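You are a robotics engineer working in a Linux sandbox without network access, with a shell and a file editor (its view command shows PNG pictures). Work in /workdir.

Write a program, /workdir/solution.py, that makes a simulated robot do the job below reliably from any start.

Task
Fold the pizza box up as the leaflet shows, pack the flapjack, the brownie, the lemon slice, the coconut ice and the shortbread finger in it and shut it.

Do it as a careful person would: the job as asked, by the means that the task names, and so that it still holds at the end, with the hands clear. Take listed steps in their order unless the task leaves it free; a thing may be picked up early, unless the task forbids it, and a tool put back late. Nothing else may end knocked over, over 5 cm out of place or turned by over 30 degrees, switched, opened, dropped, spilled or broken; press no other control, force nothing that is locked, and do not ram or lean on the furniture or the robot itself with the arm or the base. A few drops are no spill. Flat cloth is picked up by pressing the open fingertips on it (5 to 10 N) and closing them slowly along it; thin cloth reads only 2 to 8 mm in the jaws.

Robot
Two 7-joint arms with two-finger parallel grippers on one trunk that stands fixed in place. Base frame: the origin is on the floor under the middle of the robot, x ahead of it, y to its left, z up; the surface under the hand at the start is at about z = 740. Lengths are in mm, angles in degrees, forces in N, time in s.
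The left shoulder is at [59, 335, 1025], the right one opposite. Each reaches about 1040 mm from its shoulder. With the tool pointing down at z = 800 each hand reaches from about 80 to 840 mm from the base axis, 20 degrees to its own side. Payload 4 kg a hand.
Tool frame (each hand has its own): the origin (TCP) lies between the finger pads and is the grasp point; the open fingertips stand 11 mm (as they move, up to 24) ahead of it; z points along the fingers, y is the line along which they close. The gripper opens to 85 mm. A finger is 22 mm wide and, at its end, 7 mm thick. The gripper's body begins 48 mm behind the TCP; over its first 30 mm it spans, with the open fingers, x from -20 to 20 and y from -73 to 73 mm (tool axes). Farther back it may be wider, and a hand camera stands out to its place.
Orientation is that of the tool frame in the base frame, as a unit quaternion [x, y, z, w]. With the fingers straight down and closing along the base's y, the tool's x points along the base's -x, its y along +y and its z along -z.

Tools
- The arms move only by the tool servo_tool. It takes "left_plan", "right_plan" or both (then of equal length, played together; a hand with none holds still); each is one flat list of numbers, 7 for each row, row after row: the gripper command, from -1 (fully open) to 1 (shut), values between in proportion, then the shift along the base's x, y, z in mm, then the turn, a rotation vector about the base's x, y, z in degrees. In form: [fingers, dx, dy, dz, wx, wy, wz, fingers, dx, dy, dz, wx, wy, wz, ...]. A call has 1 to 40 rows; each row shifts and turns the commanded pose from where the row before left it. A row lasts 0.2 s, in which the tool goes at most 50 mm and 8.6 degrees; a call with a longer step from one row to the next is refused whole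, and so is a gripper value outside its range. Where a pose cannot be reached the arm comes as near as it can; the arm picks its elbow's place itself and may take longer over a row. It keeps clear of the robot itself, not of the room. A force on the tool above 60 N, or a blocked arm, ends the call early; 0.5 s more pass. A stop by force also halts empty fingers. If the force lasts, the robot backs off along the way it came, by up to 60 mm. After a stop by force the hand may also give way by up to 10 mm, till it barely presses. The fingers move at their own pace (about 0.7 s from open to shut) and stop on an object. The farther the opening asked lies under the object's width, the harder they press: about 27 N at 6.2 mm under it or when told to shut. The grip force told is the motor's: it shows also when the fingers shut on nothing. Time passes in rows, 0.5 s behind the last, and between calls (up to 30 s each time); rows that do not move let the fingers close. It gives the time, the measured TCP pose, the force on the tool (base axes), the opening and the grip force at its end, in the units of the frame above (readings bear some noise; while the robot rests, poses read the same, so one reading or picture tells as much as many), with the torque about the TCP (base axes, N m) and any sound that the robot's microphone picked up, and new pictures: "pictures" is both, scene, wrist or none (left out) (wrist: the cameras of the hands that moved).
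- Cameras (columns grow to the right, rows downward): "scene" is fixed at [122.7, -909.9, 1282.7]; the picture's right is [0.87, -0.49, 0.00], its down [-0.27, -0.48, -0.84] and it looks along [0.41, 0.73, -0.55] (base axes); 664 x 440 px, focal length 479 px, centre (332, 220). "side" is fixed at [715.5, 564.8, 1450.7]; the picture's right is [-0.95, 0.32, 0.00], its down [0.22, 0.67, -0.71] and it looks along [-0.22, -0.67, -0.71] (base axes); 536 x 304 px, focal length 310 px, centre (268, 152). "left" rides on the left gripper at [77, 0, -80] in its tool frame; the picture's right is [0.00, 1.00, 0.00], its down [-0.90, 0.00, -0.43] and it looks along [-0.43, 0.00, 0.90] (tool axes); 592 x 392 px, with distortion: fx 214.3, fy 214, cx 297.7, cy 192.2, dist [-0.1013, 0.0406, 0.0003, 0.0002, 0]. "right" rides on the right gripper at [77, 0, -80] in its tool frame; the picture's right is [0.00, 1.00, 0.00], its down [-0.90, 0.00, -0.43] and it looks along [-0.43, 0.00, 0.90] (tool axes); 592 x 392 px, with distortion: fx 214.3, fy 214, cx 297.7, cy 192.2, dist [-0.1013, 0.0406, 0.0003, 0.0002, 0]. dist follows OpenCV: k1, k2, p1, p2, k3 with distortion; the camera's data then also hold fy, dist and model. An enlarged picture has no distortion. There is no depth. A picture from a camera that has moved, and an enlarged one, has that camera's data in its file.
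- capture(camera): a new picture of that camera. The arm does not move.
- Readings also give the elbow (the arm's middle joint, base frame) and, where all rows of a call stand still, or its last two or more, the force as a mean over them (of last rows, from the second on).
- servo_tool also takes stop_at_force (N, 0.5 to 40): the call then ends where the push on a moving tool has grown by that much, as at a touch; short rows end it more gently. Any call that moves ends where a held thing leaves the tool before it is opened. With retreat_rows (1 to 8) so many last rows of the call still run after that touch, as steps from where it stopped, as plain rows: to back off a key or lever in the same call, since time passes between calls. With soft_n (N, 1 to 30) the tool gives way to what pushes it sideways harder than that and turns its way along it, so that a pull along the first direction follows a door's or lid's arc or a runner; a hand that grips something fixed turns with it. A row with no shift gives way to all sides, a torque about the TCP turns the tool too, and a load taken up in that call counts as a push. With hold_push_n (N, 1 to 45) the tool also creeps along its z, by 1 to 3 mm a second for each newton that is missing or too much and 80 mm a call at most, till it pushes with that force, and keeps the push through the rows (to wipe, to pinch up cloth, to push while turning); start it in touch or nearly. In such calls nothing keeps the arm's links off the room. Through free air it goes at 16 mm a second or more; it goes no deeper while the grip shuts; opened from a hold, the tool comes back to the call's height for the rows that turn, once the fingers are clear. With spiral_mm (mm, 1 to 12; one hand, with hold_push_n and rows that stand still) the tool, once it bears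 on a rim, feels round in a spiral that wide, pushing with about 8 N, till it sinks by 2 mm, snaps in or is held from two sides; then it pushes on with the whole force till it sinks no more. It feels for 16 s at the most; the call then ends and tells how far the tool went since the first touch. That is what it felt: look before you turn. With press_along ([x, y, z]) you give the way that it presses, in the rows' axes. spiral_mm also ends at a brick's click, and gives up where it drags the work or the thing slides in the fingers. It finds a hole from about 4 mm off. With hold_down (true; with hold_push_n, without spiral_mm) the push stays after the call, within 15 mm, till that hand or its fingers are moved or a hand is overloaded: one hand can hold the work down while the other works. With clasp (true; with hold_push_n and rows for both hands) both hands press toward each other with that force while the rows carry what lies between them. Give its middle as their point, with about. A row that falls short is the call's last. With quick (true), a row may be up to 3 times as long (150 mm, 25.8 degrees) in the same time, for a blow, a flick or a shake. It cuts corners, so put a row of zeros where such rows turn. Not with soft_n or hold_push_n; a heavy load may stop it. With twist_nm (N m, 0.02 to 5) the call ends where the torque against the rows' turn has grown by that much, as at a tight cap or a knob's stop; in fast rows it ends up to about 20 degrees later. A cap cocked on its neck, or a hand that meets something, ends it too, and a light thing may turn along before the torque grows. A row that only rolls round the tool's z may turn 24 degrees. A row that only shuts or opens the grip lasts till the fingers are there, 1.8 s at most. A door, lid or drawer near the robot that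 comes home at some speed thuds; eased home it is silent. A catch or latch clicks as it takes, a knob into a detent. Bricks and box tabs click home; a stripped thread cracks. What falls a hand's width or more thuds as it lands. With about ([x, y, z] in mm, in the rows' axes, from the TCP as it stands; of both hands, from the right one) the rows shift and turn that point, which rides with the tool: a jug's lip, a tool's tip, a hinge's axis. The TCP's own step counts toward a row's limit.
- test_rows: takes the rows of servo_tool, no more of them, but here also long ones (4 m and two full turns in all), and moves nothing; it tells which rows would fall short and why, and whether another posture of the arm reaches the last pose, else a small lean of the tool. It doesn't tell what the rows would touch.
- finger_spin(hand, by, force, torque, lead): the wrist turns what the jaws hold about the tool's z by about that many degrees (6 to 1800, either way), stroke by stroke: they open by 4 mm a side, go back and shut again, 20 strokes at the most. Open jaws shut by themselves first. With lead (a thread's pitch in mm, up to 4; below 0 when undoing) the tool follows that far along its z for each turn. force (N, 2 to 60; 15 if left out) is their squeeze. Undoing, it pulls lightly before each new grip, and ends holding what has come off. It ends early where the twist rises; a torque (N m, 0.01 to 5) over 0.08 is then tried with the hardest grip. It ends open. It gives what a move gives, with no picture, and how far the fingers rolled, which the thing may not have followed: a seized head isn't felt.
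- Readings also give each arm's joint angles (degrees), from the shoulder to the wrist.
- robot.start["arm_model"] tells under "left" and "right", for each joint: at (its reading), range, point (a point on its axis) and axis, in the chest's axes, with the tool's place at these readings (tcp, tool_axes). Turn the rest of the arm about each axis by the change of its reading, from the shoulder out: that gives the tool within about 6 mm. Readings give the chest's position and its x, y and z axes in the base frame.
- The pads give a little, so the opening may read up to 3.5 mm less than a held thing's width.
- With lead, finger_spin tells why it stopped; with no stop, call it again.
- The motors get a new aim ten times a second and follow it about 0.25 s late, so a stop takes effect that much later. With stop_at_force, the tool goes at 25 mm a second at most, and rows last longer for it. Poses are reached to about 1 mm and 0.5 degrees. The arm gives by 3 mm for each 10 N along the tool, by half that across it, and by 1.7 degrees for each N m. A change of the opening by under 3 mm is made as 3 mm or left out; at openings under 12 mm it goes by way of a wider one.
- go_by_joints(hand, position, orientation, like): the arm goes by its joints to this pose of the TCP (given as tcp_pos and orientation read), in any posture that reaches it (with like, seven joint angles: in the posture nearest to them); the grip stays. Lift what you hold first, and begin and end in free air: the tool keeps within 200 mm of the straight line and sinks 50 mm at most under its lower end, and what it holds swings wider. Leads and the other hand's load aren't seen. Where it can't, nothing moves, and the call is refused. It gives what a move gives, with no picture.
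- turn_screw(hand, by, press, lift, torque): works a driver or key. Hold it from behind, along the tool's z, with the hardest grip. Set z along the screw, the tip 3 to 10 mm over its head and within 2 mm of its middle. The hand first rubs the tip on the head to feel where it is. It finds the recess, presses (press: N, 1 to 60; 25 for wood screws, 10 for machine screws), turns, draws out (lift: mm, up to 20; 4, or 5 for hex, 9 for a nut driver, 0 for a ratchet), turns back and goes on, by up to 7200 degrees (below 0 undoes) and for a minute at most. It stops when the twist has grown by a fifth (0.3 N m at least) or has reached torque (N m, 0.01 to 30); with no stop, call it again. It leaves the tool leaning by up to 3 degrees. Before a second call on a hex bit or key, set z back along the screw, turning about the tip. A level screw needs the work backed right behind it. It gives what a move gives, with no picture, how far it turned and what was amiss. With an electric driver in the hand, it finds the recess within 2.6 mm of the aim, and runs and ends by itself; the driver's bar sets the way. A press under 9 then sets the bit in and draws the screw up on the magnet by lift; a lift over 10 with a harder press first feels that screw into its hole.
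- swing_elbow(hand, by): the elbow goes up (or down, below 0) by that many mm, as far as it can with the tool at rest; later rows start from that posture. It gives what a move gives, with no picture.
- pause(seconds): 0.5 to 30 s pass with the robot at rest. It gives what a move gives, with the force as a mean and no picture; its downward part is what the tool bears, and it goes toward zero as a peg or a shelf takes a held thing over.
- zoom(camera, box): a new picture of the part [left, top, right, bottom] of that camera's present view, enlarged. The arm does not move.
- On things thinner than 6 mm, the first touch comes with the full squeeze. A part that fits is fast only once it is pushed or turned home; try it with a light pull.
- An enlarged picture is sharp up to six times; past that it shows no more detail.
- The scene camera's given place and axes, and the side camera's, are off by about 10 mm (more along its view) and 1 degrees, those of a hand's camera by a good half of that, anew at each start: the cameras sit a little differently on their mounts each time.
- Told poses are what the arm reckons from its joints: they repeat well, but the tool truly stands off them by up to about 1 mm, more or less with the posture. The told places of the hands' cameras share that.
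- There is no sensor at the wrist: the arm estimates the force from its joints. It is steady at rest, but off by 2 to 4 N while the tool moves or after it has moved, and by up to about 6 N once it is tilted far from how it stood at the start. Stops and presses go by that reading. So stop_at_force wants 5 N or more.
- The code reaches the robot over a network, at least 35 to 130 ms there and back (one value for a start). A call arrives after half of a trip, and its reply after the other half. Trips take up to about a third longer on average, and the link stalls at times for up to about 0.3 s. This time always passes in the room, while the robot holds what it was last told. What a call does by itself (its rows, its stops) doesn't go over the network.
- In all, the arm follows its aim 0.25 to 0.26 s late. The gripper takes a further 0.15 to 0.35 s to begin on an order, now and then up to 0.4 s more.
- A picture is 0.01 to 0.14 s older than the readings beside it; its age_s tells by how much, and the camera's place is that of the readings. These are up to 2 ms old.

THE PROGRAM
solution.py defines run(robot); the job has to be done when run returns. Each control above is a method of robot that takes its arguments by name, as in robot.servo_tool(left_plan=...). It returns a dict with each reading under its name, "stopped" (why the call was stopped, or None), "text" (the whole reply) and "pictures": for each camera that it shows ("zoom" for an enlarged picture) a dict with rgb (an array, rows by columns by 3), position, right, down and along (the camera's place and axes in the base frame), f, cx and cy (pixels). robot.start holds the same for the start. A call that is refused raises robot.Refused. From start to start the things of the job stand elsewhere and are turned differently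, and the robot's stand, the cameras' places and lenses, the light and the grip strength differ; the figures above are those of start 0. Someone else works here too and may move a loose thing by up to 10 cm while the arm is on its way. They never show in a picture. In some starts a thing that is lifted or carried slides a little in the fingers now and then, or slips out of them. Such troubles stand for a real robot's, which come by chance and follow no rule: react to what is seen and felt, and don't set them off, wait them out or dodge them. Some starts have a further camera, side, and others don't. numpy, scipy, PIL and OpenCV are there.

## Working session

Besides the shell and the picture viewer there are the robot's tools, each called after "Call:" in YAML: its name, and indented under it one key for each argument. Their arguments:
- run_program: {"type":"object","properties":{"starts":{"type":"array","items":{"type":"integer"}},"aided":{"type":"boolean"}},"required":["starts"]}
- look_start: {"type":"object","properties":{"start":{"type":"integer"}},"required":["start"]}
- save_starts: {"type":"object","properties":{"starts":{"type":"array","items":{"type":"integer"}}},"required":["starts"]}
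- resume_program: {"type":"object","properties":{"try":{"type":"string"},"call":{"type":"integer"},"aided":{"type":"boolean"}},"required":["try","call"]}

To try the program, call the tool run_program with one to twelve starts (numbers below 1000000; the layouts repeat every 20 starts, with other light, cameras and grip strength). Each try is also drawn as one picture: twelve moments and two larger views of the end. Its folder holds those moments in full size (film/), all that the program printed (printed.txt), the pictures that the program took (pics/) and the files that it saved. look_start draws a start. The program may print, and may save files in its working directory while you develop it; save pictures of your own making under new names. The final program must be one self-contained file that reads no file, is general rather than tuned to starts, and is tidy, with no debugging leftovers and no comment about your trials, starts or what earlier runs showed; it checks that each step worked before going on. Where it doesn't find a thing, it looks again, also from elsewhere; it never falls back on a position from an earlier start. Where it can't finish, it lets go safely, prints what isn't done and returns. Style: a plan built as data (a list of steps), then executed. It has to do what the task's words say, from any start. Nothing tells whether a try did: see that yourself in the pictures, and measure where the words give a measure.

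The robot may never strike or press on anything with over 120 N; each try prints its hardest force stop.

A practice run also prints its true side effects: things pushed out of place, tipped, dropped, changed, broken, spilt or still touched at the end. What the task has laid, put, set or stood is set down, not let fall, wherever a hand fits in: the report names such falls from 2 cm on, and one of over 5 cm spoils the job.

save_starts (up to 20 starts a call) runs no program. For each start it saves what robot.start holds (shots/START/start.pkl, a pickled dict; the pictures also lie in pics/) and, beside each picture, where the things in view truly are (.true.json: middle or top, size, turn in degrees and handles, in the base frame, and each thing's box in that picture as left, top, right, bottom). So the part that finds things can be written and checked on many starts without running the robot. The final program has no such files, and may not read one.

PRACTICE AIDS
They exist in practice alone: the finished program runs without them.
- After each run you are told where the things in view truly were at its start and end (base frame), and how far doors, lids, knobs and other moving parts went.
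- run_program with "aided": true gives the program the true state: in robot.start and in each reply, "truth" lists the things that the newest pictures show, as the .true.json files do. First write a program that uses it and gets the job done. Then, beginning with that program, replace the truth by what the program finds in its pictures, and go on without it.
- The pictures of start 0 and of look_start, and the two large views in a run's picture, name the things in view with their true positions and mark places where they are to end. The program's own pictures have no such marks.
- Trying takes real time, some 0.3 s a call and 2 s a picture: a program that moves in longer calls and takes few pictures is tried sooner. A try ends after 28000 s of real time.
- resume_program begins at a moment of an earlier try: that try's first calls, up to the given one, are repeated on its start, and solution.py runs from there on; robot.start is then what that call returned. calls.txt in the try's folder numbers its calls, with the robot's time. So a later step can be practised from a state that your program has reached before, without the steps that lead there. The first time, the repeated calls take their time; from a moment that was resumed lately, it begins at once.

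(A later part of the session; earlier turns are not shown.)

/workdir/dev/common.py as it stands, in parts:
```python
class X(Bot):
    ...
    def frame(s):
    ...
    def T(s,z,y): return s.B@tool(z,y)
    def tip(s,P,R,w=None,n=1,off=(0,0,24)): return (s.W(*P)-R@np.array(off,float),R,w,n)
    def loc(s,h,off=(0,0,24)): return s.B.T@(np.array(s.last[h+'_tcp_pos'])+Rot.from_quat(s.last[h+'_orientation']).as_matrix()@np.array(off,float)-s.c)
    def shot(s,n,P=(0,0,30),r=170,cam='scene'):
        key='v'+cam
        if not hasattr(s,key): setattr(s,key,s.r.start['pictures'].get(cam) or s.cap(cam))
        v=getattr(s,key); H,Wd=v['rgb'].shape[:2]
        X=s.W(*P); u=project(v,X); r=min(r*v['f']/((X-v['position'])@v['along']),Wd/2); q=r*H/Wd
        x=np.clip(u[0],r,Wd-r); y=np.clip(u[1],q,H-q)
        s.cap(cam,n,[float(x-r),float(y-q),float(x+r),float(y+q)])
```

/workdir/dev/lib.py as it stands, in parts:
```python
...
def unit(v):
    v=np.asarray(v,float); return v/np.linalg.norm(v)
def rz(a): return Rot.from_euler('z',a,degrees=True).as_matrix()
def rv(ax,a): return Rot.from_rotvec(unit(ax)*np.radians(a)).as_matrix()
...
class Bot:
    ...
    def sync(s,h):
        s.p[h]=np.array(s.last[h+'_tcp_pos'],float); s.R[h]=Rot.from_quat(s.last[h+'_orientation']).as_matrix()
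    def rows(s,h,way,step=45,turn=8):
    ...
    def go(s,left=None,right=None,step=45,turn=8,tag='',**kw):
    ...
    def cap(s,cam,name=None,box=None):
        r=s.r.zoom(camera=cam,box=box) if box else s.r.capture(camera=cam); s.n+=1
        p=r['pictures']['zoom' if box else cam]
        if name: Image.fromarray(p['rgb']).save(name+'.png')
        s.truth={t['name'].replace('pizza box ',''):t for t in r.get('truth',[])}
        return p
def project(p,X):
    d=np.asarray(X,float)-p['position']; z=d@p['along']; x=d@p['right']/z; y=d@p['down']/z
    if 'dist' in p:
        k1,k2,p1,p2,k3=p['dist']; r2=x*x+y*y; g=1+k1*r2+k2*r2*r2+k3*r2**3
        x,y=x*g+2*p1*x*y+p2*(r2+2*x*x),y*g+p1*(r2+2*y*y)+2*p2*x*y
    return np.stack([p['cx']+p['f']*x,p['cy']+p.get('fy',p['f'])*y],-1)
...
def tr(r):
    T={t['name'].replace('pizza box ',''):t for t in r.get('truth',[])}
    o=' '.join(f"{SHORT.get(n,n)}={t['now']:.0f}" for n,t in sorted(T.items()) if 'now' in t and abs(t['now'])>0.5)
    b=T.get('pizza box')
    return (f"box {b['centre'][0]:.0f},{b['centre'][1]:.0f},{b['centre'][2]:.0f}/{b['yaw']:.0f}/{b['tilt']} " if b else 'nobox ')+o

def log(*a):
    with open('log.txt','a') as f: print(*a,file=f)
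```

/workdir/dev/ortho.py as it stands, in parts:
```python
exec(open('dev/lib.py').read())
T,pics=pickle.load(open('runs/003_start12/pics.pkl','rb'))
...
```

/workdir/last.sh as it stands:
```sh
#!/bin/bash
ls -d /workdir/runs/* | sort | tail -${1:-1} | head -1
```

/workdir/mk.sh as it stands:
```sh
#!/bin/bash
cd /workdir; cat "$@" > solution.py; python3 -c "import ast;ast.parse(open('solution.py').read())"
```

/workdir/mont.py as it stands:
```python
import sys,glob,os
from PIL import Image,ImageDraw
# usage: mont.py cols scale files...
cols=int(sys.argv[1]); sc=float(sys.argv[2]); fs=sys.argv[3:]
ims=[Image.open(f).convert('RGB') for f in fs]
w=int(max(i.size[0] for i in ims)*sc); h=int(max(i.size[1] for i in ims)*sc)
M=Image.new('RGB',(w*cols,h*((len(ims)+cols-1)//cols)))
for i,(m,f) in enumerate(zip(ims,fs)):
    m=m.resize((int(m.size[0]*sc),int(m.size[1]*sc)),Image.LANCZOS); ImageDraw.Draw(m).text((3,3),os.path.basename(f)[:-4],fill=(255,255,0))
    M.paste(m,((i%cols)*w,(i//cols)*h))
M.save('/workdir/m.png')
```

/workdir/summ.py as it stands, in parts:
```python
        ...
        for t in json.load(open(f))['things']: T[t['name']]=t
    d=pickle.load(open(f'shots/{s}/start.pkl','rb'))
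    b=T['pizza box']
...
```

Call:
run_program:
  starts: [14]
  aided: true

```text
start 14: the program ran to its end; ended at 40 s after 34 calls; force stops 0; side effects: wj box is still touched; picture: runs/008_start14/film.png
truly, at the start (base frame, mm): pizza box middle [538.0, -176.0, 741.0], turned 156.0 degrees; flapjack middle [542.0, 126.0, 749.0], turned 30.0 degrees; pizza box inside top [537.0, -178.0, 743.0], turned 156.0 degrees; brownie middle [400.0, 29.0, 750.0], turned 32.0 degrees; lemon slice middle [660.0, 71.0, 750.0], turned 120.0 degrees; coconut ice middle [396.0, 157.0, 750.0], turned -68.0 degrees; shortbread finger middle [646.0, 167.0, 748.0], turned -131.0 degrees; pizza box right side middle [433.0, -129.0, 741.0], turned to 0.0 degrees (shut 90.0, open 0.0); pizza box back wall middle [488.0, -286.0, 741.0], turned to -0.0 degrees (shut 90.0, open 0.0); pizza box left side middle [643.0, -224.0, 741.0], turned to 0.0 degrees (shut 90.0, open 0.0); pizza box front wall middle [588.0, -67.0, 741.0], turned to -0.0 degrees (shut 90.0, open 0.0); pizza box right back ear middle [383.0, -238.0, 741.0], turned to 0.0 degrees (shut 90.0, open 0.0); pizza box wall top middle [599.0, -42.0, 741.0], turned to -0.0 degrees (shut 90.0, open 0.0); pizza box right front ear middle [483.0, -17.0, 741.0], turned to -0.0 degrees (shut 90.0, open 0.0); pizza box left back ear middle [593.0, -334.0, 741.0], turned to 0.0 degrees (shut 90.0, open 0.0); pizza box inner wall middle [610.0, -17.0, 741.0], turned to 0.0 degrees (shut 90.0, open 0.0)
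truly, at the end (base frame, mm): pizza box middle [543.0, -180.0, 741.0], turned 156.0 degrees; flapjack middle [542.0, 126.0, 749.0], turned 30.0 degrees; pizza box inside top [542.0, -181.0, 743.0], turned 156.0 degrees; brownie middle [400.0, 29.0, 750.0], turned 32.0 degrees; lemon slice middle [660.0, 71.0, 750.0], turned 120.0 degrees; coconut ice middle [396.0, 157.0, 750.0], turned -68.0 degrees; shortbread finger middle [646.0, 167.0, 748.0], turned -131.0 degrees; pizza box right side middle [437.0, -133.0, 741.0], turned to -0.0 degrees (shut 90.0, open 0.0); pizza box front wall middle [591.0, -69.0, 742.0], turned to 0.0 degrees (shut 90.0, open 0.0); pizza box wall top middle [602.0, -44.0, 742.0], turned to -0.0 degrees (shut 90.0, open 0.0); pizza box right back ear middle [389.0, -244.0, 742.0], turned to 0.0 degrees (shut 90.0, open 0.0); pizza box inner wall middle [613.0, -19.0, 742.0], turned to -0.0 degrees (shut 90.0, open 0.0); pizza box left front ear middle [698.0, -114.0, 742.0], turned to 0.0 degrees (shut 90.0, open 0.0); pizza box left side middle [649.0, -226.0, 742.0], turned to 0.0 degrees (shut 90.0, open 0.0); pizza box right front ear middle [486.0, -21.0, 742.0], turned to 0.0 degrees (shut 90.0, open 0.0); pizza box back wall middle [494.0, -290.0, 741.0], turned to 0.0 degrees (shut 90.0, open 0.0)
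truly, parts that move: pizza box right side turns from 90 (shut) to 0 (open) degrees: 0 at the start, 0 to 1.1 on the way, -0 at the end; pizza box back wall turns from 90 (shut) to 0 (open) degrees: -0 at the start, -0 to -0 on the way, 0 at the end; pizza box left side turns from 90 (shut) to 0 (open) degrees: 0 at the start, 0 to 0 on the way, 0 at the end; pizza box front wall turns from 90 (shut) to 0 (open) degrees: -0 at the start, -0 to -0 on the way, 0 at the end; pizza box right back ear turns from 90 (shut) to 0 (open) degrees: 0 at the start, 0 to 0 on the way, 0 at the end; pizza box wall top turns from 90 (shut) to 0 (open) degrees: -0 at the start, -0 to -0 on the way, -0 at the end; pizza box right front ear turns from 90 (shut) to 0 (open) degrees: -0 at the start, -0 to -0 on the way, 0 at the end; pizza box left back ear turns from 90 (shut) to 0 (open) degrees: 0 at the start, 0 to 0 on the way, 0 at the end
```

```bash
cd /workdir; cat $(./last.sh)/log.txt; python3 mont.py 2 0.6 $(./last.sh)/[qpa]*.png
```

```text
[1]  l e=0.2/0 F=[0.6 2.3 0.7] w=0   
[1]  r e=0.9/0 F=[-2.  -0.1 -0.1] w=60   box 538,-176,741/156/0 
[2]  l e=0.8/0 F=[0.6 1.5 1.6] w=0   box 538,-176,741/156/0 
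[3]  l e=3.9/1 F=[ 8.8 -2.4 23.9] w=0   box 538,-177,741/155/0 
[4]  r e=0.9/0 F=[ 0.  -0.1 -0.5] w=60   box 538,-177,741/155/0 
[5]  r e=4.4/0 F=[-1.   0.4 -0.4] w=60 touch  box 538,-177,741/155/0 
0.07 4 -0.5992523244912036
[6] pre4 r e=1.5/0 F=[ 1.4  1.5 -0.3] w=61   box 539,-177,741/156/0 
[8]  r e=0.7/0 F=[-0.7  0.5 -0.6] w=60   box 539,-178,741/156/0 RS=1
[9]  r e=1.4/0 F=[-0.3 -0.8 -0.8] w=60   box 539,-178,741/156/0 RS=1
[10]  r e=4.5/0 F=[ 0.  -1.3  0.1] w=60 touch  box 539,-178,741/156/0 RS=1
0.07 7 -0.625984330645224
[11] pre7 r e=3.1/0 F=[6.  1.5 1.8] w=61   box 541,-178,741/156/0 RS=1
[13]  r e=1.5/0 F=[-0.8  0.2 -0.7] w=60   box 542,-179,741/156/0 
[14]  r e=1.9/1 F=[-0.5 -1.2  0.7] w=60   box 542,-179,741/156/0 
[15]  r e=4.7/1 F=[ 0.4 -0.   2.1] w=60 touch  box 542,-179,741/156/0 
0.2 4 -0.304753595812258
[16] pre4 r e=1.8/0 F=[ 2.8 -2.3  0.1] w=61   box 542,-179,741/156/0 
[18]  r e=0.5/0 F=[-1.2 -0.3 -0.9] w=60   box 542,-179,741/156/0 
[19]  r e=1.1/0 F=[-1.5 -0.6  0.5] w=60   box 542,-179,741/156/0 
[20]  r e=5.1/0 F=[-1.9 -0.9  0.5] w=60 touch  box 542,-179,741/156/0 
0.2 7 -0.20825893974370047
[21] pre7 r e=3.9/0 F=[ 3.4 -1.9  0.9] w=61   box 543,-179,741/156/0 
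[23]  r e=0.5/0 F=[-1.1 -0.6  0.2] w=60   box 543,-180,741/156/0 
[24]  r e=0.6/0 F=[-0.4  0.  -1.6] w=60   box 543,-180,741/156/0 
[25]  r e=6.4/0 F=[-0.2  0.2  0. ] w=60 touch  box 543,-180,741/156/0 
0.5 4 1.3787548449855649
[26] pre4 r e=1.3/0 F=[ 1.4 -0.4  2.1] w=60   box 543,-180,741/156/0 
[28]  r e=1.4/0 F=[-0.6 -0.5 -1.2] w=60   box 543,-180,741/156/0 
[29]  r e=1.0/0 F=[-0.8 -0.9 -1.4] w=60   box 543,-180,741/156/0 
[30]  r e=6.5/0 F=[-1.6  0.1  0.8] w=60 touch  box 543,-180,741/156/0 
0.5 7 1.5305208893652207
[31] pre7 r e=2.8/0 F=[ 3.1 -0.7  4.9] w=61   box 543,-180,741/156/0 
[33]  r e=0.8/0 F=[-0.8 -0.  -0.5] w=60   box 543,-180,741/156/0 
```

View /workdir/m.png

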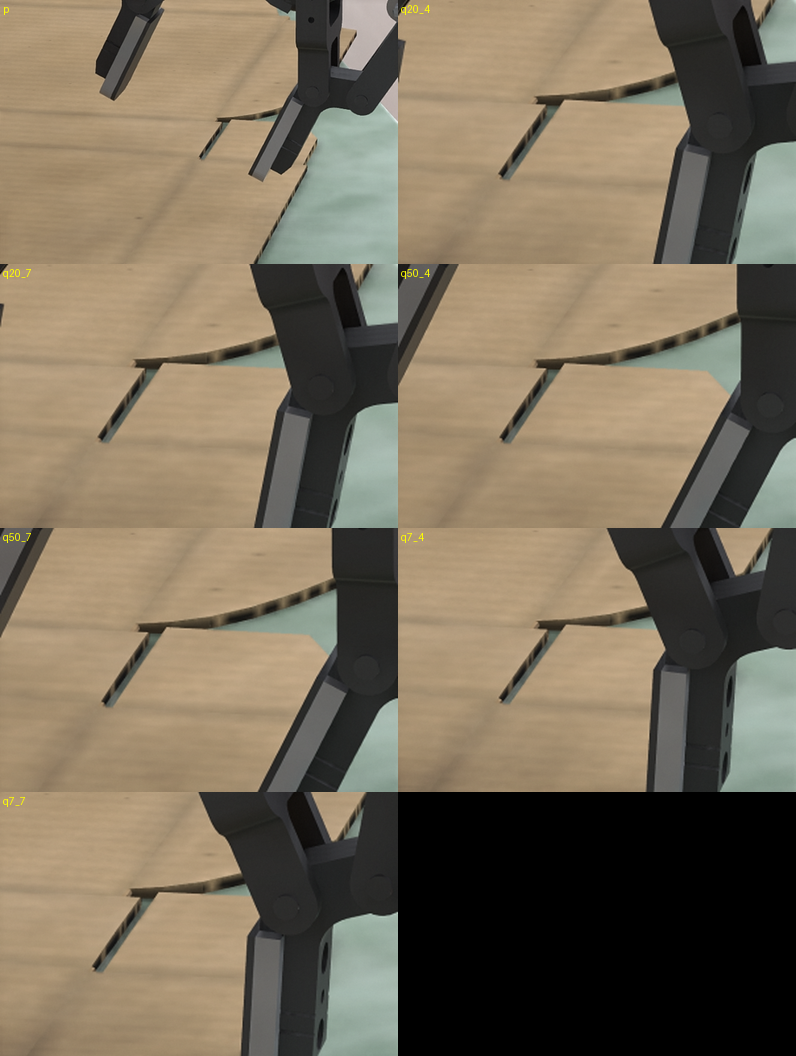

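```bash
cd /workdir; cat > dev/o2.py <<'E'
exec(open('dev/lib.py').read())
tiles=[]
for s in range(20):
    d=pickle.load(open(f'shots/{s}/start.pkl','rb'))
    S=0.3
    xs=np.arange(950,100,-1/S); ys=np.arange(500,-800,-1/S)
    Y,X=np.meshgrid(ys,xs); W=np.stack([X,Y,np.full_like(X,740)],-1)
    out=np.zeros(X.shape+(3,),np.uint8); best=np.full(X.shape,1e9)
    for c in ('left','right'):
        p=d['pictures'][c]; uv=project(p,W).astype(np.float32)
        im=cv2.remap(p['rgb'],uv[...,0]-.5,uv[...,1]-.5,cv2.INTER_LINEAR)
        h,w=p['rgb'].shape[:2]
        ok=(uv[...,0]>0)&(uv[...,0]<w)&(uv[...,1]>0)&(uv[...,1]<h)
        dd=np.linalg.norm(W-p['position'],axis=-1); m=ok&(dd<best); out[m]=im[m]; best[m]=dd[m]
    for x in (200,300): cv2.line(out,(0,int((950-x)*S)),(out.shape[1],int((950-x)*S)),(255,255,0),1)
    cv2.line(out,(int(500*S),0),(int(500*S),300),(255,255,0),1)
    cv2.putText(out,str(s),(5,15),0,.5,(255,0,0),2); tiles.append(out)
Image.fromarray(np.vstack([np.hstack(tiles[i:i+5]) for i in range(0,20,5)])).save('m.png')
E
python3 dev/o2.py
```

```text
(no output)
```

View /workdir/m.png

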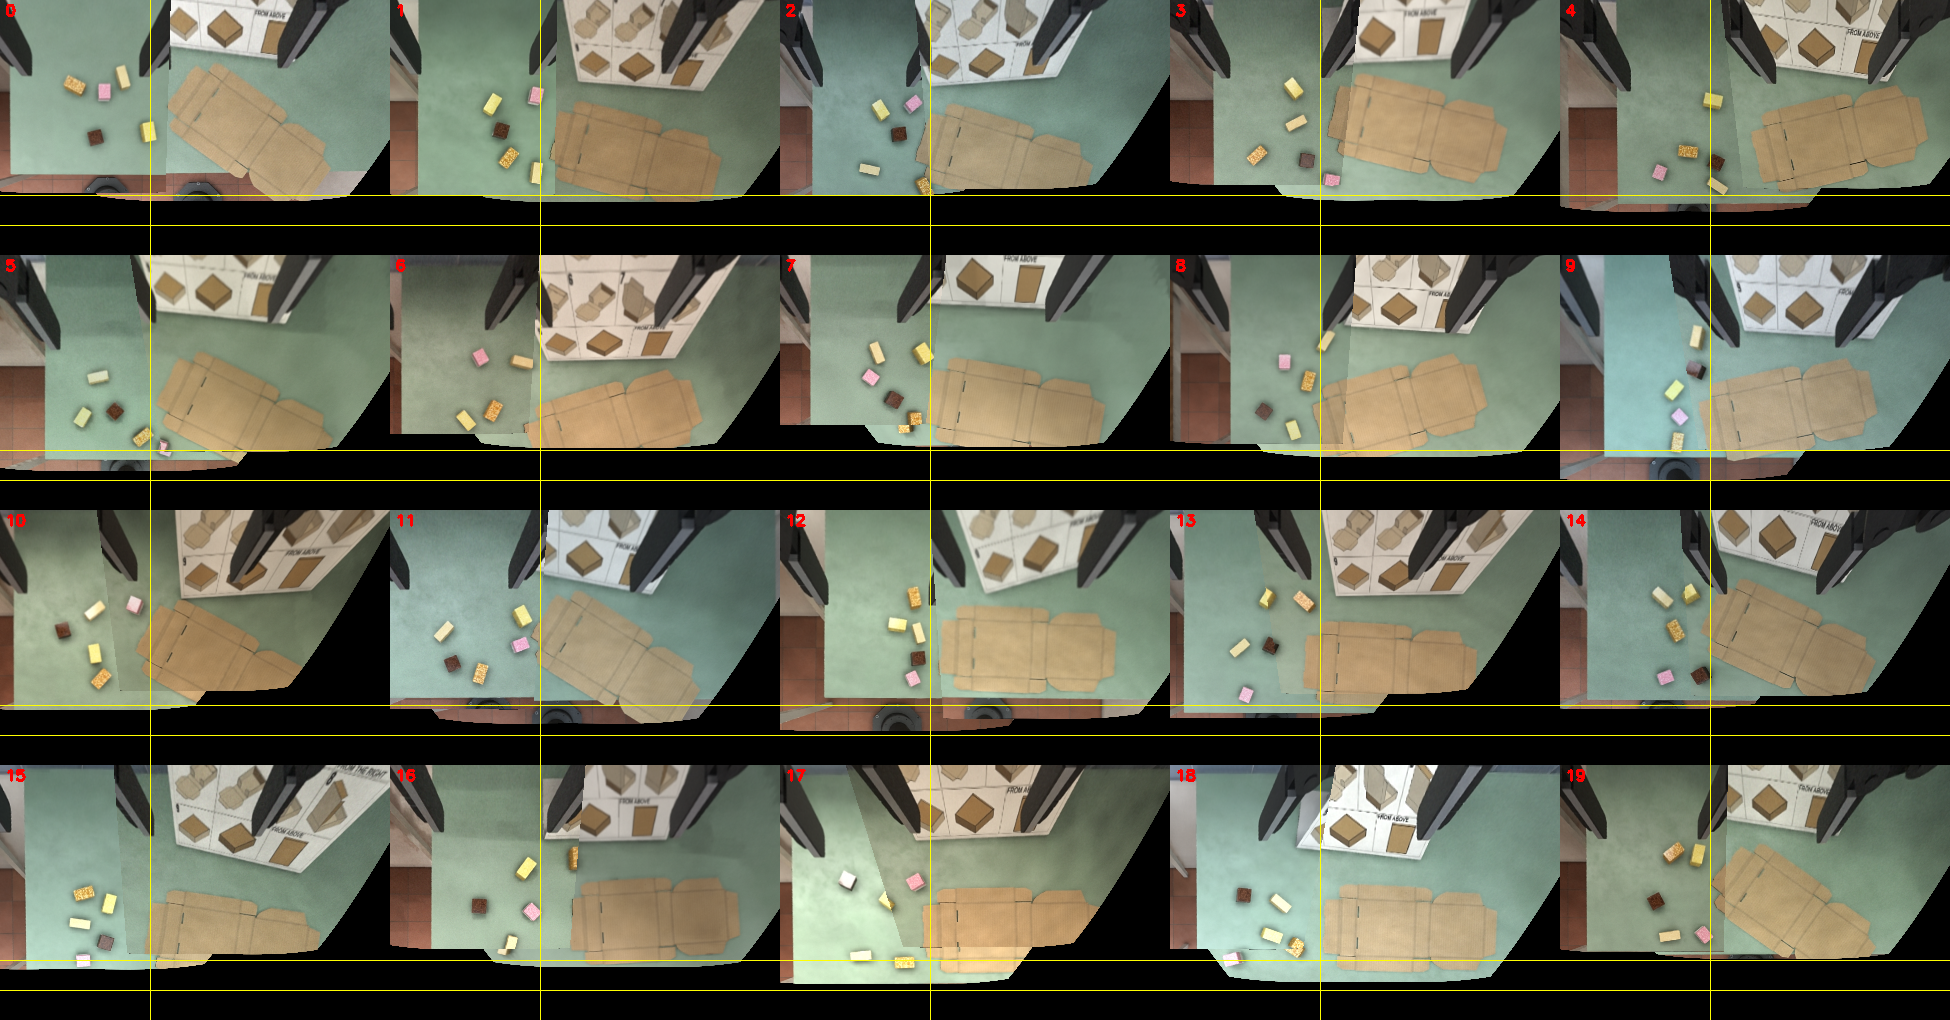

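```bash
cd /workdir; cat >> dev/common.py <<'E'
def ang(b,n): return {t['name']:t for t in b.last['truth']}['pizza box '+n]['now']
E
cat > dev/e4.py <<'E'
def run(robot):
    b=X(robot)
    RR=b.T([0,0,-1],[0,-1,0]); o=(0,0,11)
    b.go(right=[b.tip((-20,60,30),RR,85,1,o),b.tip((-20,60,6),RR,85,1,o)])
    b.go(right=[(None,None,85,4)],hold_push_n=10)
    log(b.loc('right',o))
    b.go(right=[(b.p['right']+[-75,0,0],None,85,8)],hold_push_n=10)
    b.frame(); log(b.loc('right',o))
    b.go(right=[(None,None,85,3)],hold_push_n=15,hold_down=True)
    R=b.T([-0.5,0.3,-1],[0,-1,0]); off=(-11,0,24); w=0
    b.go(left=[b.tip((170,-60,100),R,0,1,off),b.tip((165,-60,-20),R,0,1,off)])
    b.shot('a0')
    for x,z in ((135,-20),(130,-15),(130,-10),(130,-5),(128,0),(125,5),(120,10)):
        b.go(left=[b.tip((x,-60,z),R,w,2,off)],tag=f'{x},{z}')
    b.shot('a1')
    b.go(left=[b.tip((150,-60,10),R,w,2,off)],tag='back')
    for xx,z in ((108,15),(100,25),(90,30),(80,30),(70,30),(60,28),(55,20)):
        b.go(left=[b.tip((xx,-60,z),R,w,2,off)],tag=str(xx))
        b.go(left=[b.tip((xx+40,-60,z+5),R,w,2,off)],tag='back')
    b.shot('a2')
    for i in range(3):
        r=robot.pause(seconds=10); log(tr(r))
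E
./mk.sh dev/lib.py dev/common.py dev/e4.py
```

```text
(no output)
```

Call:
run_program:
  starts: [12]
  aided: true

```text
start 12: the program ran to its end; ended at 66 s after 33 calls; force stops 0; side effects: wj box is still touched; wj box back is still touched; picture: runs/009_start12/film.png
truly, at the start (base frame, mm): pizza box middle [480.0, -235.0, 741.0], turned 178.0 degrees; flapjack middle [657.0, 53.0, 749.0], turned 13.0 degrees; pizza box inside top [480.0, -237.0, 743.0], turned 178.0 degrees; brownie middle [453.0, 40.0, 750.0], turned 95.0 degrees; lemon slice middle [566.0, 110.0, 750.0], turned -98.0 degrees; coconut ice middle [386.0, 58.0, 750.0], turned -154.0 degrees; shortbread finger middle [538.0, 38.0, 748.0], turned -163.0 degrees; pizza box back wall middle [476.0, -356.0, 741.0], turned to -0.0 degrees (shut 90.0, open 0.0); pizza box right side middle [364.0, -232.0, 741.0], turned to 0.0 degrees (shut 90.0, open 0.0); pizza box right back ear middle [361.0, -352.0, 741.0], turned to 0.0 degrees (shut 90.0, open 0.0); pizza box left side middle [595.0, -239.0, 741.0], turned to 0.0 degrees (shut 90.0, open 0.0); pizza box left back ear middle [591.0, -359.0, 741.0], turned to 0.0 degrees (shut 90.0, open 0.0); pizza box lid middle [472.0, -471.0, 741.0], turned to 0.0 degrees (shut 90.0, open 0.0); pizza box front wall middle [483.0, -115.0, 741.0], turned to -0.0 degrees (shut 90.0, open 0.0); pizza box right lid wing middle [366.0, -471.0, 741.0], turned to 0.0 degrees (shut 90.0, open 0.0); pizza box right front ear middle [368.0, -109.0, 741.0], turned to -0.0 degrees (shut 90.0, open 0.0)
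truly, at the end (base frame, mm): pizza box middle [420.0, -236.0, 741.0], turned 176.0 degrees; flapjack middle [657.0, 53.0, 749.0], turned 13.0 degrees; pizza box inside top [420.0, -238.0, 743.0], turned 176.0 degrees; brownie middle [453.0, 40.0, 750.0], turned 95.0 degrees; lemon slice middle [566.0, 110.0, 750.0], turned -98.0 degrees; coconut ice middle [386.0, 58.0, 750.0], turned -154.0 degrees; shortbread finger middle [538.0, 38.0, 748.0], turned -163.0 degrees; pizza box back wall middle [412.0, -357.0, 741.0], turned to 0.0 degrees (shut 90.0, open 0.0); pizza box right front ear middle [313.0, -106.0, 745.0], turned to -0.0 degrees (shut 90.0, open 0.0); pizza box right side middle [305.0, -228.0, 745.0], turned to 7.3 degrees (shut 90.0, open 0.0); pizza box left side middle [535.0, -244.0, 742.0], turned to 0.0 degrees (shut 90.0, open 0.0); pizza box left back ear middle [527.0, -364.0, 742.0], turned to 0.5 degrees (shut 90.0, open 0.0); pizza box right back ear middle [297.0, -348.0, 745.0], turned to 0.0 degrees (shut 90.0, open 0.0); pizza box front wall middle [428.0, -116.0, 742.0], turned to 0.1 degrees (shut 90.0, open 0.0); pizza box wall top middle [430.0, -89.0, 742.0], turned to 0.0 degrees (shut 90.0, open 0.0); pizza box inner wall middle [432.0, -62.0, 742.0], turned to 0.0 degrees (shut 90.0, open 0.0)
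truly, parts that move: pizza box back wall turns from 90 (shut) to 0 (open) degrees: -0 at the start, -0 to 0.5 on the way, 0 at the end; pizza box right side turns from 90 (shut) to 0 (open) degrees: 0 at the start, 0 to 28.7 on the way, 7.3 at the end; pizza box right back ear turns from 90 (shut) to 0 (open) degrees: 0 at the start, 0 to 0 on the way, 0 at the end; pizza box left side turns from 90 (shut) to 0 (open) degrees: 0 at the start, 0 to 0 on the way, 0 at the end; pizza box left back ear turns from 90 (shut) to 0 (open) degrees: 0 at the start, 0 to 0.5 on the way, 0.5 at the end; pizza box lid turns from 90 (shut) to 0 (open) degrees: 0 at the start, 0 to 0 on the way, -0 at the end; pizza box front wall turns from 90 (shut) to 0 (open) degrees: -0 at the start, -0 to 0.1 on the way, 0.1 at the end; pizza box right lid wing turns from 90 (shut) to 0 (open) degrees: 0 at the start, 0 to 0 on the way, 0 at the end
```

```bash
cd /workdir; cat $(./last.sh)/log.txt; python3 mont.py 3 0.7 $(./last.sh)/a*.png
```

```text
[1]  r e=0.6/0 F=[ 0.8 -0.7  0.3] w=85   box 480,-235,741/178/0 
[2]  r e=3.4/0 F=[2.3 0.8 8.4] w=86   box 480,-235,741/178/0 
[-19.9  60.2   2.6]
[3]  r e=3.7/0 F=[-3.8  0.6 10.7] w=87   box 415,-234,741/179/0 
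[-11.9  60.    1.3]
[4]  r e=1.2/0 F=[-2.6  0.1 13.9] w=88   box 414,-234,741/179/0 
[5]  l e=1.4/0 F=[-1.1 -1.3  1.1] w=0   box 414,-234,741/179/0 
[7] 135,-20 l e=0.4/0 F=[-0.2  2.   0.7] w=0   box 414,-234,741/179/0 
[8] 130,-15 l e=1.9/1 F=[ 2.5  0.2 -1. ] w=0   box 414,-234,741/179/0 RS=2
[9] 130,-10 l e=2.2/1 F=[ 2.5  0.4 -2. ] w=0   box 414,-234,741/179/0 RS=7
[10] 130,-5 l e=3.1/1 F=[ 2.8  0.  -4.1] w=0   box 414,-234,742/179/0 RS=11
[11] 128,0 l e=3.8/1 F=[ 3.5  0.8 -4.6] w=0   box 414,-234,742/179/0 RS=14
[12] 125,5 l e=4.7/1 F=[ 4.9 -1.3 -3. ] w=0   box 415,-234,742/178/1 RS=20
[13] 120,10 l e=5.4/1 F=[ 6.  -2.8 -1.3] w=0   box 416,-234,741/178/0 RS=29
[15] back l e=0.6/0 F=[-0.5  1.1  1.7] w=0   box 416,-234,741/178/0 RS=11
[16] 108 l e=1.0/0 F=[-0.3  0.3  2.4] w=0   box 421,-237,741/176/0 RS=4
[17] back l e=0.9/0 F=[0.3 1.  2.8] w=0   box 421,-237,741/176/0 RS=7
[18] 100 l e=0.4/0 F=[ 0.  -0.5  1. ] w=0   box 421,-237,741/176/0 RS=7
[19] back l e=1.3/0 F=[-1.5  0.9  1.3] w=0   box 421,-237,741/176/0 RS=7
[20] 90 l e=0.5/0 F=[-0.2  0.4  1.4] w=0   box 421,-237,741/176/0 RS=7
[21] back l e=1.1/0 F=[-0.3 -0.1  0.8] w=0   box 421,-237,741/176/0 RS=7
[22] 80 l e=0.4/0 F=[-1.8  0.1  1.5] w=0   box 421,-237,741/176/0 RS=7
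[23] back l e=0.8/0 F=[ 1.  -0.2  0.9] w=0   box 420,-237,741/176/0 RS=7
[24] 70 l e=0.6/0 F=[0.2 0.6 1.8] w=0   box 420,-237,741/176/0 RS=7
[25] back l e=1.4/0 F=[1.  0.  1.5] w=0   box 420,-237,741/176/0 RS=7
[26] 60 l e=0.6/0 F=[-0.4 -0.4 -0.2] w=0   box 420,-237,741/176/0 RS=7
[27] back l e=0.3/0 F=[-0.1  0.1  1.7] w=0   box 420,-237,741/176/0 RS=7
[28] 55 l e=1.1/0 F=[0.5 0.5 3.7] w=0   box 420,-237,741/176/0 RS=7
[29] back l e=0.5/0 F=[-0.5  1.3  0. ] w=0   box 420,-237,741/176/0 RS=7
box 420,-237,741/176/0 RS=7
box 420,-236,741/176/0 RS=7
box 420,-236,741/176/0 RS=7
```

View /workdir/m.png

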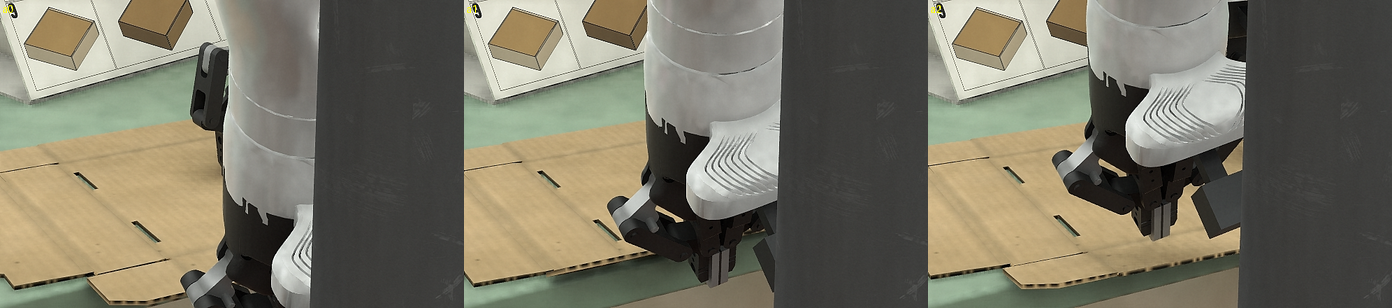

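```bash
cd /workdir; cat > dev/e4.py <<'E'
def run(robot):
    b=X(robot)
    RR=b.T([0,0,-1],[0,-1,0]); o=(0,0,11)
    b.go(right=[b.tip((-20,30,30),RR,85,1,o),b.tip((-20,30,6),RR,85,1,o)])
    b.go(right=[(None,None,85,4)],hold_push_n=10)
    b.go(right=[(b.p['right']+[-75,0,0],None,85,8)],hold_push_n=10)
    b.frame(); log(b.loc('right',o))
    b.go(right=[(None,None,85,3)],hold_push_n=25,hold_down=True)
    R=b.T([-0.7,0.2,-1],[0,-1,0]); off=(-11,0,24); w=0
    b.go(left=[b.tip((170,-50,100),R,0,1,off),b.tip((165,-50,-10),R,0,1,off),b.tip((130,-50,-10),R,0,1,off)])
    def P(a,r=36): a=np.radians(a); return (91.5+r*np.cos(a)+1.5*np.sin(a),-50,1.5+r*np.sin(a)-1.5*np.cos(a))
    cur=0
    for a in (15,30,50,70,90,105,120,135,150):
        b.go(left=[b.tip(P(x),R,w,1,off) for x in np.arange(cur,a+1,5)]+[(None,None,0,2)],tag=f'{a}')
        cur=max(-10,a-45)
        b.go(left=[b.tip(P(x),R,w,1,off) for x in np.arange(a,cur-1,-15)],tag='back')
    b.shot('a2',cam='side')
    for i in range(3):
        r=robot.pause(seconds=10); log(tr(r))
E
./mk.sh dev/lib.py dev/common.py dev/e4.py
```

```text
(no output)
```

Call:
run_program:
  starts: [12]
  aided: true

```text
start 12: the program ran to its end; ended at 85 s after 27 calls; force stops 0; side effects: wj box is still touched; wj box right side is still touched; picture: runs/010_start12/film.png
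truly, at the start (base frame, mm): pizza box middle [480.0, -235.0, 741.0], turned 178.0 degrees; flapjack middle [657.0, 53.0, 749.0], turned 13.0 degrees; pizza box inside top [480.0, -237.0, 743.0], turned 178.0 degrees; brownie middle [453.0, 40.0, 750.0], turned 95.0 degrees; lemon slice middle [566.0, 110.0, 750.0], turned -98.0 degrees; coconut ice middle [386.0, 58.0, 750.0], turned -154.0 degrees; shortbread finger middle [538.0, 38.0, 748.0], turned -163.0 degrees; pizza box back wall middle [476.0, -356.0, 741.0], turned to -0.0 degrees (shut 90.0, open 0.0); pizza box right side middle [364.0, -232.0, 741.0], turned to 0.0 degrees (shut 90.0, open 0.0); pizza box right back ear middle [361.0, -352.0, 741.0], turned to 0.0 degrees (shut 90.0, open 0.0); pizza box left side middle [595.0, -239.0, 741.0], turned to 0.0 degrees (shut 90.0, open 0.0); pizza box left back ear middle [591.0, -359.0, 741.0], turned to 0.0 degrees (shut 90.0, open 0.0); pizza box lid middle [472.0, -471.0, 741.0], turned to 0.0 degrees (shut 90.0, open 0.0); pizza box front wall middle [483.0, -115.0, 741.0], turned to -0.0 degrees (shut 90.0, open 0.0); pizza box right lid wing middle [366.0, -471.0, 741.0], turned to 0.0 degrees (shut 90.0, open 0.0); pizza box right front ear middle [368.0, -109.0, 741.0], turned to -0.0 degrees (shut 90.0, open 0.0)
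truly, at the end (base frame, mm): pizza box middle [413.0, -234.0, 741.0], turned 179.0 degrees; flapjack middle [657.0, 53.0, 749.0], turned 13.0 degrees; pizza box inside top [413.0, -236.0, 743.0], turned 179.0 degrees; brownie middle [453.0, 40.0, 750.0], turned 95.0 degrees; lemon slice middle [566.0, 110.0, 750.0], turned -98.0 degrees; coconut ice middle [386.0, 58.0, 750.0], turned -154.0 degrees; shortbread finger middle [538.0, 38.0, 748.0], turned -163.0 degrees; pizza box right side middle [327.0, -233.0, 765.0], turned to 103.7 degrees (shut 90.0, open 0.0); pizza box right front ear middle [328.0, -110.0, 765.0], turned to -0.7 degrees (shut 90.0, open 0.0); pizza box back wall middle [411.0, -355.0, 741.0], turned to 0.0 degrees (shut 90.0, open 0.0); pizza box left side middle [529.0, -235.0, 742.0], turned to 0.0 degrees (shut 90.0, open 0.0); pizza box front wall middle [415.0, -113.0, 742.0], turned to 0.0 degrees (shut 90.0, open 0.0); pizza box right back ear middle [325.0, -353.0, 765.0], turned to -0.7 degrees (shut 90.0, open 0.0); pizza box left back ear middle [527.0, -356.0, 742.0], turned to 0.0 degrees (shut 90.0, open 0.0); pizza box wall top middle [415.0, -86.0, 742.0], turned to -0.0 degrees (shut 90.0, open 0.0); pizza box inner wall middle [415.0, -59.0, 742.0], turned to -0.0 degrees (shut 90.0, open 0.0)
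truly, parts that move: pizza box back wall turns from 90 (shut) to 0 (open) degrees: -0 at the start, -0 to -0 on the way, 0 at the end; pizza box right side turns from 90 (shut) to 0 (open) degrees: 0 at the start, 0 to 140.5 on the way, 103.7 at the end; pizza box right back ear turns from 90 (shut) to 0 (open) degrees: 0 at the start, -11.7 to 0 on the way, -0.7 at the end; pizza box left side turns from 90 (shut) to 0 (open) degrees: 0 at the start, 0 to 0 on the way, 0 at the end; pizza box left back ear turns from 90 (shut) to 0 (open) degrees: 0 at the start, 0 to 0 on the way, 0 at the end; pizza box lid turns from 90 (shut) to 0 (open) degrees: 0 at the start, 0 to 0 on the way, 0 at the end; pizza box front wall turns from 90 (shut) to 0 (open) degrees: -0 at the start, -0 to -0 on the way, 0 at the end; pizza box right lid wing turns from 90 (shut) to 0 (open) degrees: 0 at the start, 0 to 0 on the way, 0 at the end
```

```bash
cd /workdir; cat $(./last.sh)/log.txt
```

```text
[1]  r e=0.4/0 F=[ 0.6 -0.9  0.3] w=85   box 480,-235,741/178/0 
[2]  r e=3.5/0 F=[ 2.4  0.6 10.2] w=86   box 480,-235,741/178/0 
[3]  r e=2.6/0 F=[-2.6  0.8  7.3] w=87   box 412,-234,741/179/0 
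[-14.7  30.7   1.1]
[4]  r e=1.3/0 F=[-0.5  1.8 23.9] w=88   box 412,-234,741/179/0 
[5]  l e=1.4/0 F=[2.5 1.7 1.1] w=0   box 413,-234,741/179/0 RS=1
[6] 15 l e=3.4/0 F=[ 2.5  0.1 -2.6] w=0   box 413,-234,741/179/0 RS=21
[7] back l e=2.9/0 F=[ 5.1 -0.1  1.4] w=0   box 413,-234,741/179/0 RS=13
[8] 30 l e=2.2/0 F=[ 2.5 -0.2 -3.2] w=0   box 413,-234,741/179/0 RS=34
[9] back l e=1.3/0 F=[1.2 1.2 2.1] w=0   box 413,-234,741/179/0 RS=19
[10] 50 l e=1.1/0 F=[ 3.5  0.1 -3.3] w=0   box 413,-234,741/179/0 RS=50
[11] back l e=1.5/0 F=[-0.4 -0.8  2.3] w=0   box 413,-234,741/179/0 RS=23
[12] 70 l e=3.1/0 F=[ 5.2 -1.  -2.7] w=0   box 413,-234,741/179/0 RS=65
[13] back l e=1.5/0 F=[-0.6 -0.3  0.8] w=0   box 413,-234,741/179/0 RS=33
[14] 90 l e=2.9/0 F=[ 4.5 -2.7 -2.3] w=0   box 413,-234,741/179/0 RS=84
[15] back l e=0.7/0 F=[-0.3 -2.1  0.4] w=0   box 413,-234,741/179/0 RS=48
[16] 105 l e=2.5/0 F=[ 4.7 -3.2  1.6] w=0   box 413,-234,741/179/0 RS=100
[17] back l e=1.7/0 F=[-0.4 -0.6  2. ] w=0   box 413,-234,741/179/0 RS=60
[18] 120 l e=2.5/0 F=[ 5.  -2.5  1.7] w=0   box 413,-234,741/179/0 RS=115
[19] back l e=1.0/0 F=[0.1 0.5 1.3] w=0   box 413,-234,741/179/0 RS=75
[20] 135 l e=2.3/0 F=[ 3.  -1.8  3.4] w=0   box 413,-234,741/179/0 RS=130
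[21] back l e=0.5/0 F=[ 1.7 -1.7  1.8] w=0   box 413,-234,741/179/0 RS=89
[22] 150 l e=4.9/0 F=[ 7.3 -3.7  9.5] w=0   box 413,-234,741/179/0 RB=-12 RF=-12 RS=140
[23] back l e=1.0/0 F=[-1.1 -0.5  1.7] w=0   box 413,-234,741/179/0 RB=-1 RF=-1 RS=104
box 413,-234,741/179/0 RB=-1 RF=-1 RS=104
box 413,-234,741/179/0 RB=-1 RF=-1 RS=104
box 413,-234,741/179/0 RB=-1 RF=-1 RS=104
```

```bash
cd /workdir
cat > dev/common.py <<'E'
PIV={'right side':(91.5,0),'left side':(-91.5,0),'front wall':(0,-96.5),'back wall':(0,96.5),'pizza box':(0,0)}
def tipz(w): return float(np.interp(w,[0,20,40,60,70,85],[24,23.8,22.3,19,16.5,11]))
class X(Bot):
    def __init__(s,robot):
        Bot.__init__(s,robot); s.frame()
    def tt(s): return {t['name'].replace('pizza box ',''):t for t in s.last['truth']}
    def frame(s):
        T=s.tt()
        for cam in ('scene','side','left','right'):
            if 'pizza box' in T: break
            s.last=s.r.capture(camera=cam); s.n+=1; T=s.tt()
        t=T['pizza box']; s.c=np.array(t['centre']); s.c[2]=740; yaw=t['yaw']
        ys=[np.degrees(np.arctan2(*(np.array(v['axis'])[1::-1])))+o for k,o in(('back wall',0),('front wall',180),('right side',90),('left side',-90)) if (v:=T.get(k))]
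        yaw+=np.mean([0]+[(y-yaw+180)%360-180 for y in ys]); s.B=rz(yaw)
    def W(s,x,y,z): return s.c+s.B@[x,y,z]
    def T(s,z,x):
        z=unit(z); x=np.array(x,float); x=unit(x-z*(x@z)); return s.B@np.column_stack([x,np.cross(z,x),z])
    def tip(s,P,R,w=0,n=1,off=None): return (s.W(*P)-R@np.array((0,0,tipz(w)) if off is None else off,float),R,w,n)
    def loc(s,h,off=(0,0,24)): return s.B.T@(np.array(s.last[h+'_tcp_pos'])+Rot.from_quat(s.last[h+'_orientation']).as_matrix()@np.array(off,float)-s.c)
    def shot(s,n,P=(0,0,30),r=170,cam='scene'):
        key='v'+cam
        if not hasattr(s,key): setattr(s,key,s.r.start.get('pictures',{}).get(cam) or s.cap(cam))
        v=getattr(s,key); H,Wd=v['rgb'].shape[:2]
        X=s.W(*P); u=project(v,X); r=min(r*v['f']/((X-v['position'])@v['along']),Wd/2-1); q=r*H/Wd
        x=np.clip(u[0],r,Wd-r); y=np.clip(u[1],q,H-q)
        s.cap(cam,n,[float(x-r),float(y-q),float(x+r),float(y+q)])
    def one(s,h,way,**kw): return s.go(**{h:way},**kw)
    def up(s,h,z=130):
        p=s.p[h].copy(); p[2]=740+z; s.one(h,[(p,None)],tag='up')
    def jump(s,h,q,like=None):
        p,R,w=q[:3]
        s.last=s.r.go_by_joints(hand=h,position=[float(v) for v in p],orientation=[float(v) for v in Rot.from_matrix(R).as_quat()],**({'like':like} if like else {})); s.n+=1
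        s.sync(h); log(f'[{s.n}] jump',h,s.last[h+'_joint angles'],s.last['stopped'] or '')
    def support(s,R,m):
        "tool point of the shut fingertips that leads against outer normal m (box frame)"
        d=-(R.T@(s.B@np.array(m,float)))
        sx=np.clip(d[0]*12,-1,1); sy=np.clip(d[1]*12,-1,1)
        return np.array([9*sx,5*sy,22])+2*d
    def hold(s,h,P,R,w=60,F=22,z0=70):
        s.one(h,[s.tip((P[0],P[1],z0),R,w),s.tip((P[0],P[1],25),R,w),s.tip((P[0],P[1],P[2] if len(P)>2 else 7),R,w,2)],tag='tohold')
        s.one(h,[(None,None,w,5)],hold_push_n=F,hold_down=True,press_along=[0,0,-1],tag='hold')
    def arc(s,H,d0,n0,R,angs,r=36,w=0):
        H,d0,n0=map(lambda v:np.array(v,float),(H,d0,n0)); out=[]
        a=np.radians(angs[-1]); off=s.support(R,d0*np.sin(a)-n0*np.cos(a))
        for a in np.radians(angs):
            d=d0*np.cos(a)+n0*np.sin(a); m=d0*np.sin(a)-n0*np.cos(a)
            out.append(s.tip(H+r*d+1.5*m,R,w,1,s.support(R,m)))
        return out
def ang(b,n): return b.tt()[n]['now']
E
cat > dev/p1.py <<'E'
XE=325
def st1(b):
    R=b.T([0,0,-1],[1,0,0])
    b.go(right=[b.tip((-20,30,30),R,85),b.tip((-20,30,6),R,85)])
    b.go(right=[(None,None,85,4)],hold_push_n=10)
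    b.go(right=[(b.p['right']+[XE+100-5-b.c[0],0,0],None,85,8)],hold_push_n=10)
    b.frame()
    b.go(right=[(None,None,85,3)],hold_push_n=22,hold_down=True)
    R=b.T([-0.7,0.2,-1],[1,0,0])
    b.go(left=[b.tip((175,-50,100),R),b.tip((165,-50,-12),R),b.tip((135,-50,-14),R)])
    b.go(left=b.arc((91.5,-50,1.5),(1,0,0),(0,0,1),R,np.r_[np.arange(-5,131,7.5),134,134]),tag='RS')
    b.go(left=[b.tip((110,-50,70),R),b.tip((110,-50,110),R)])
    b.up('right',200)
def st2(b):
    b.frame()
    RA=b.T([0,0,-1],[0,1,0]); RB=b.T([0.7,0,-1],[0,1,0])
    b.jump('right',b.tip((-170,50,200),RB))
    b.go(left=[b.tip((91.5,10,100),RA,30),b.tip((91.5,10,18),RA,30)],right=[b.tip((-170,50,60),RB)])
    b.go(left=[(None,None,0,4)])
    def roll(a,dz=0):
        Q=rv(b.B@[0,1,0],a); H=b.W(91.5,10,0); p=b.tip((91.5,10,18),RA,0)[0]
        return (H+Q@(p-H)+[0,0,dz],Q@RA,0,2)
    b.go(left=[roll(8,1)]); log(b.tt().get('left side'))
    b.go(left=[roll(16,1)]); log(b.tt().get('left side'))
    b.shot('lift',cam='side',r=250)
    b.go(right=[b.tip((-160,50,7),RB),b.tip((-126,50,7),RB)])
    b.go(left=[roll(6,0)]); log(b.tt().get('left side'))
    b.go(left=[(None,None,30,3)])
    b.go(left=[b.tip((95,10,80),RA,30)]); log(b.tt().get('left side'))
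    RH=b.T([0,0.3,-1],[1,0,0])
    b.go(left=[b.tip((95,-30,90),RH,0)])
    b.hold('left',(0,-30,9),RH,0)
    b.frame()
    b.go(right=b.arc((-91.5,50,1.5),(-1,0,0),(0,0,1),RB,np.r_[np.arange(20,131,7.5),134,134]),tag='LS')
    b.go(right=[b.tip((-110,50,70),RB),b.tip((-110,50,110),RB)])
def run(robot):
    b=X(robot); st1(b); st2(b)
E
./mk.sh dev/lib.py dev/common.py dev/p1.py
```

```text
(no output)
```

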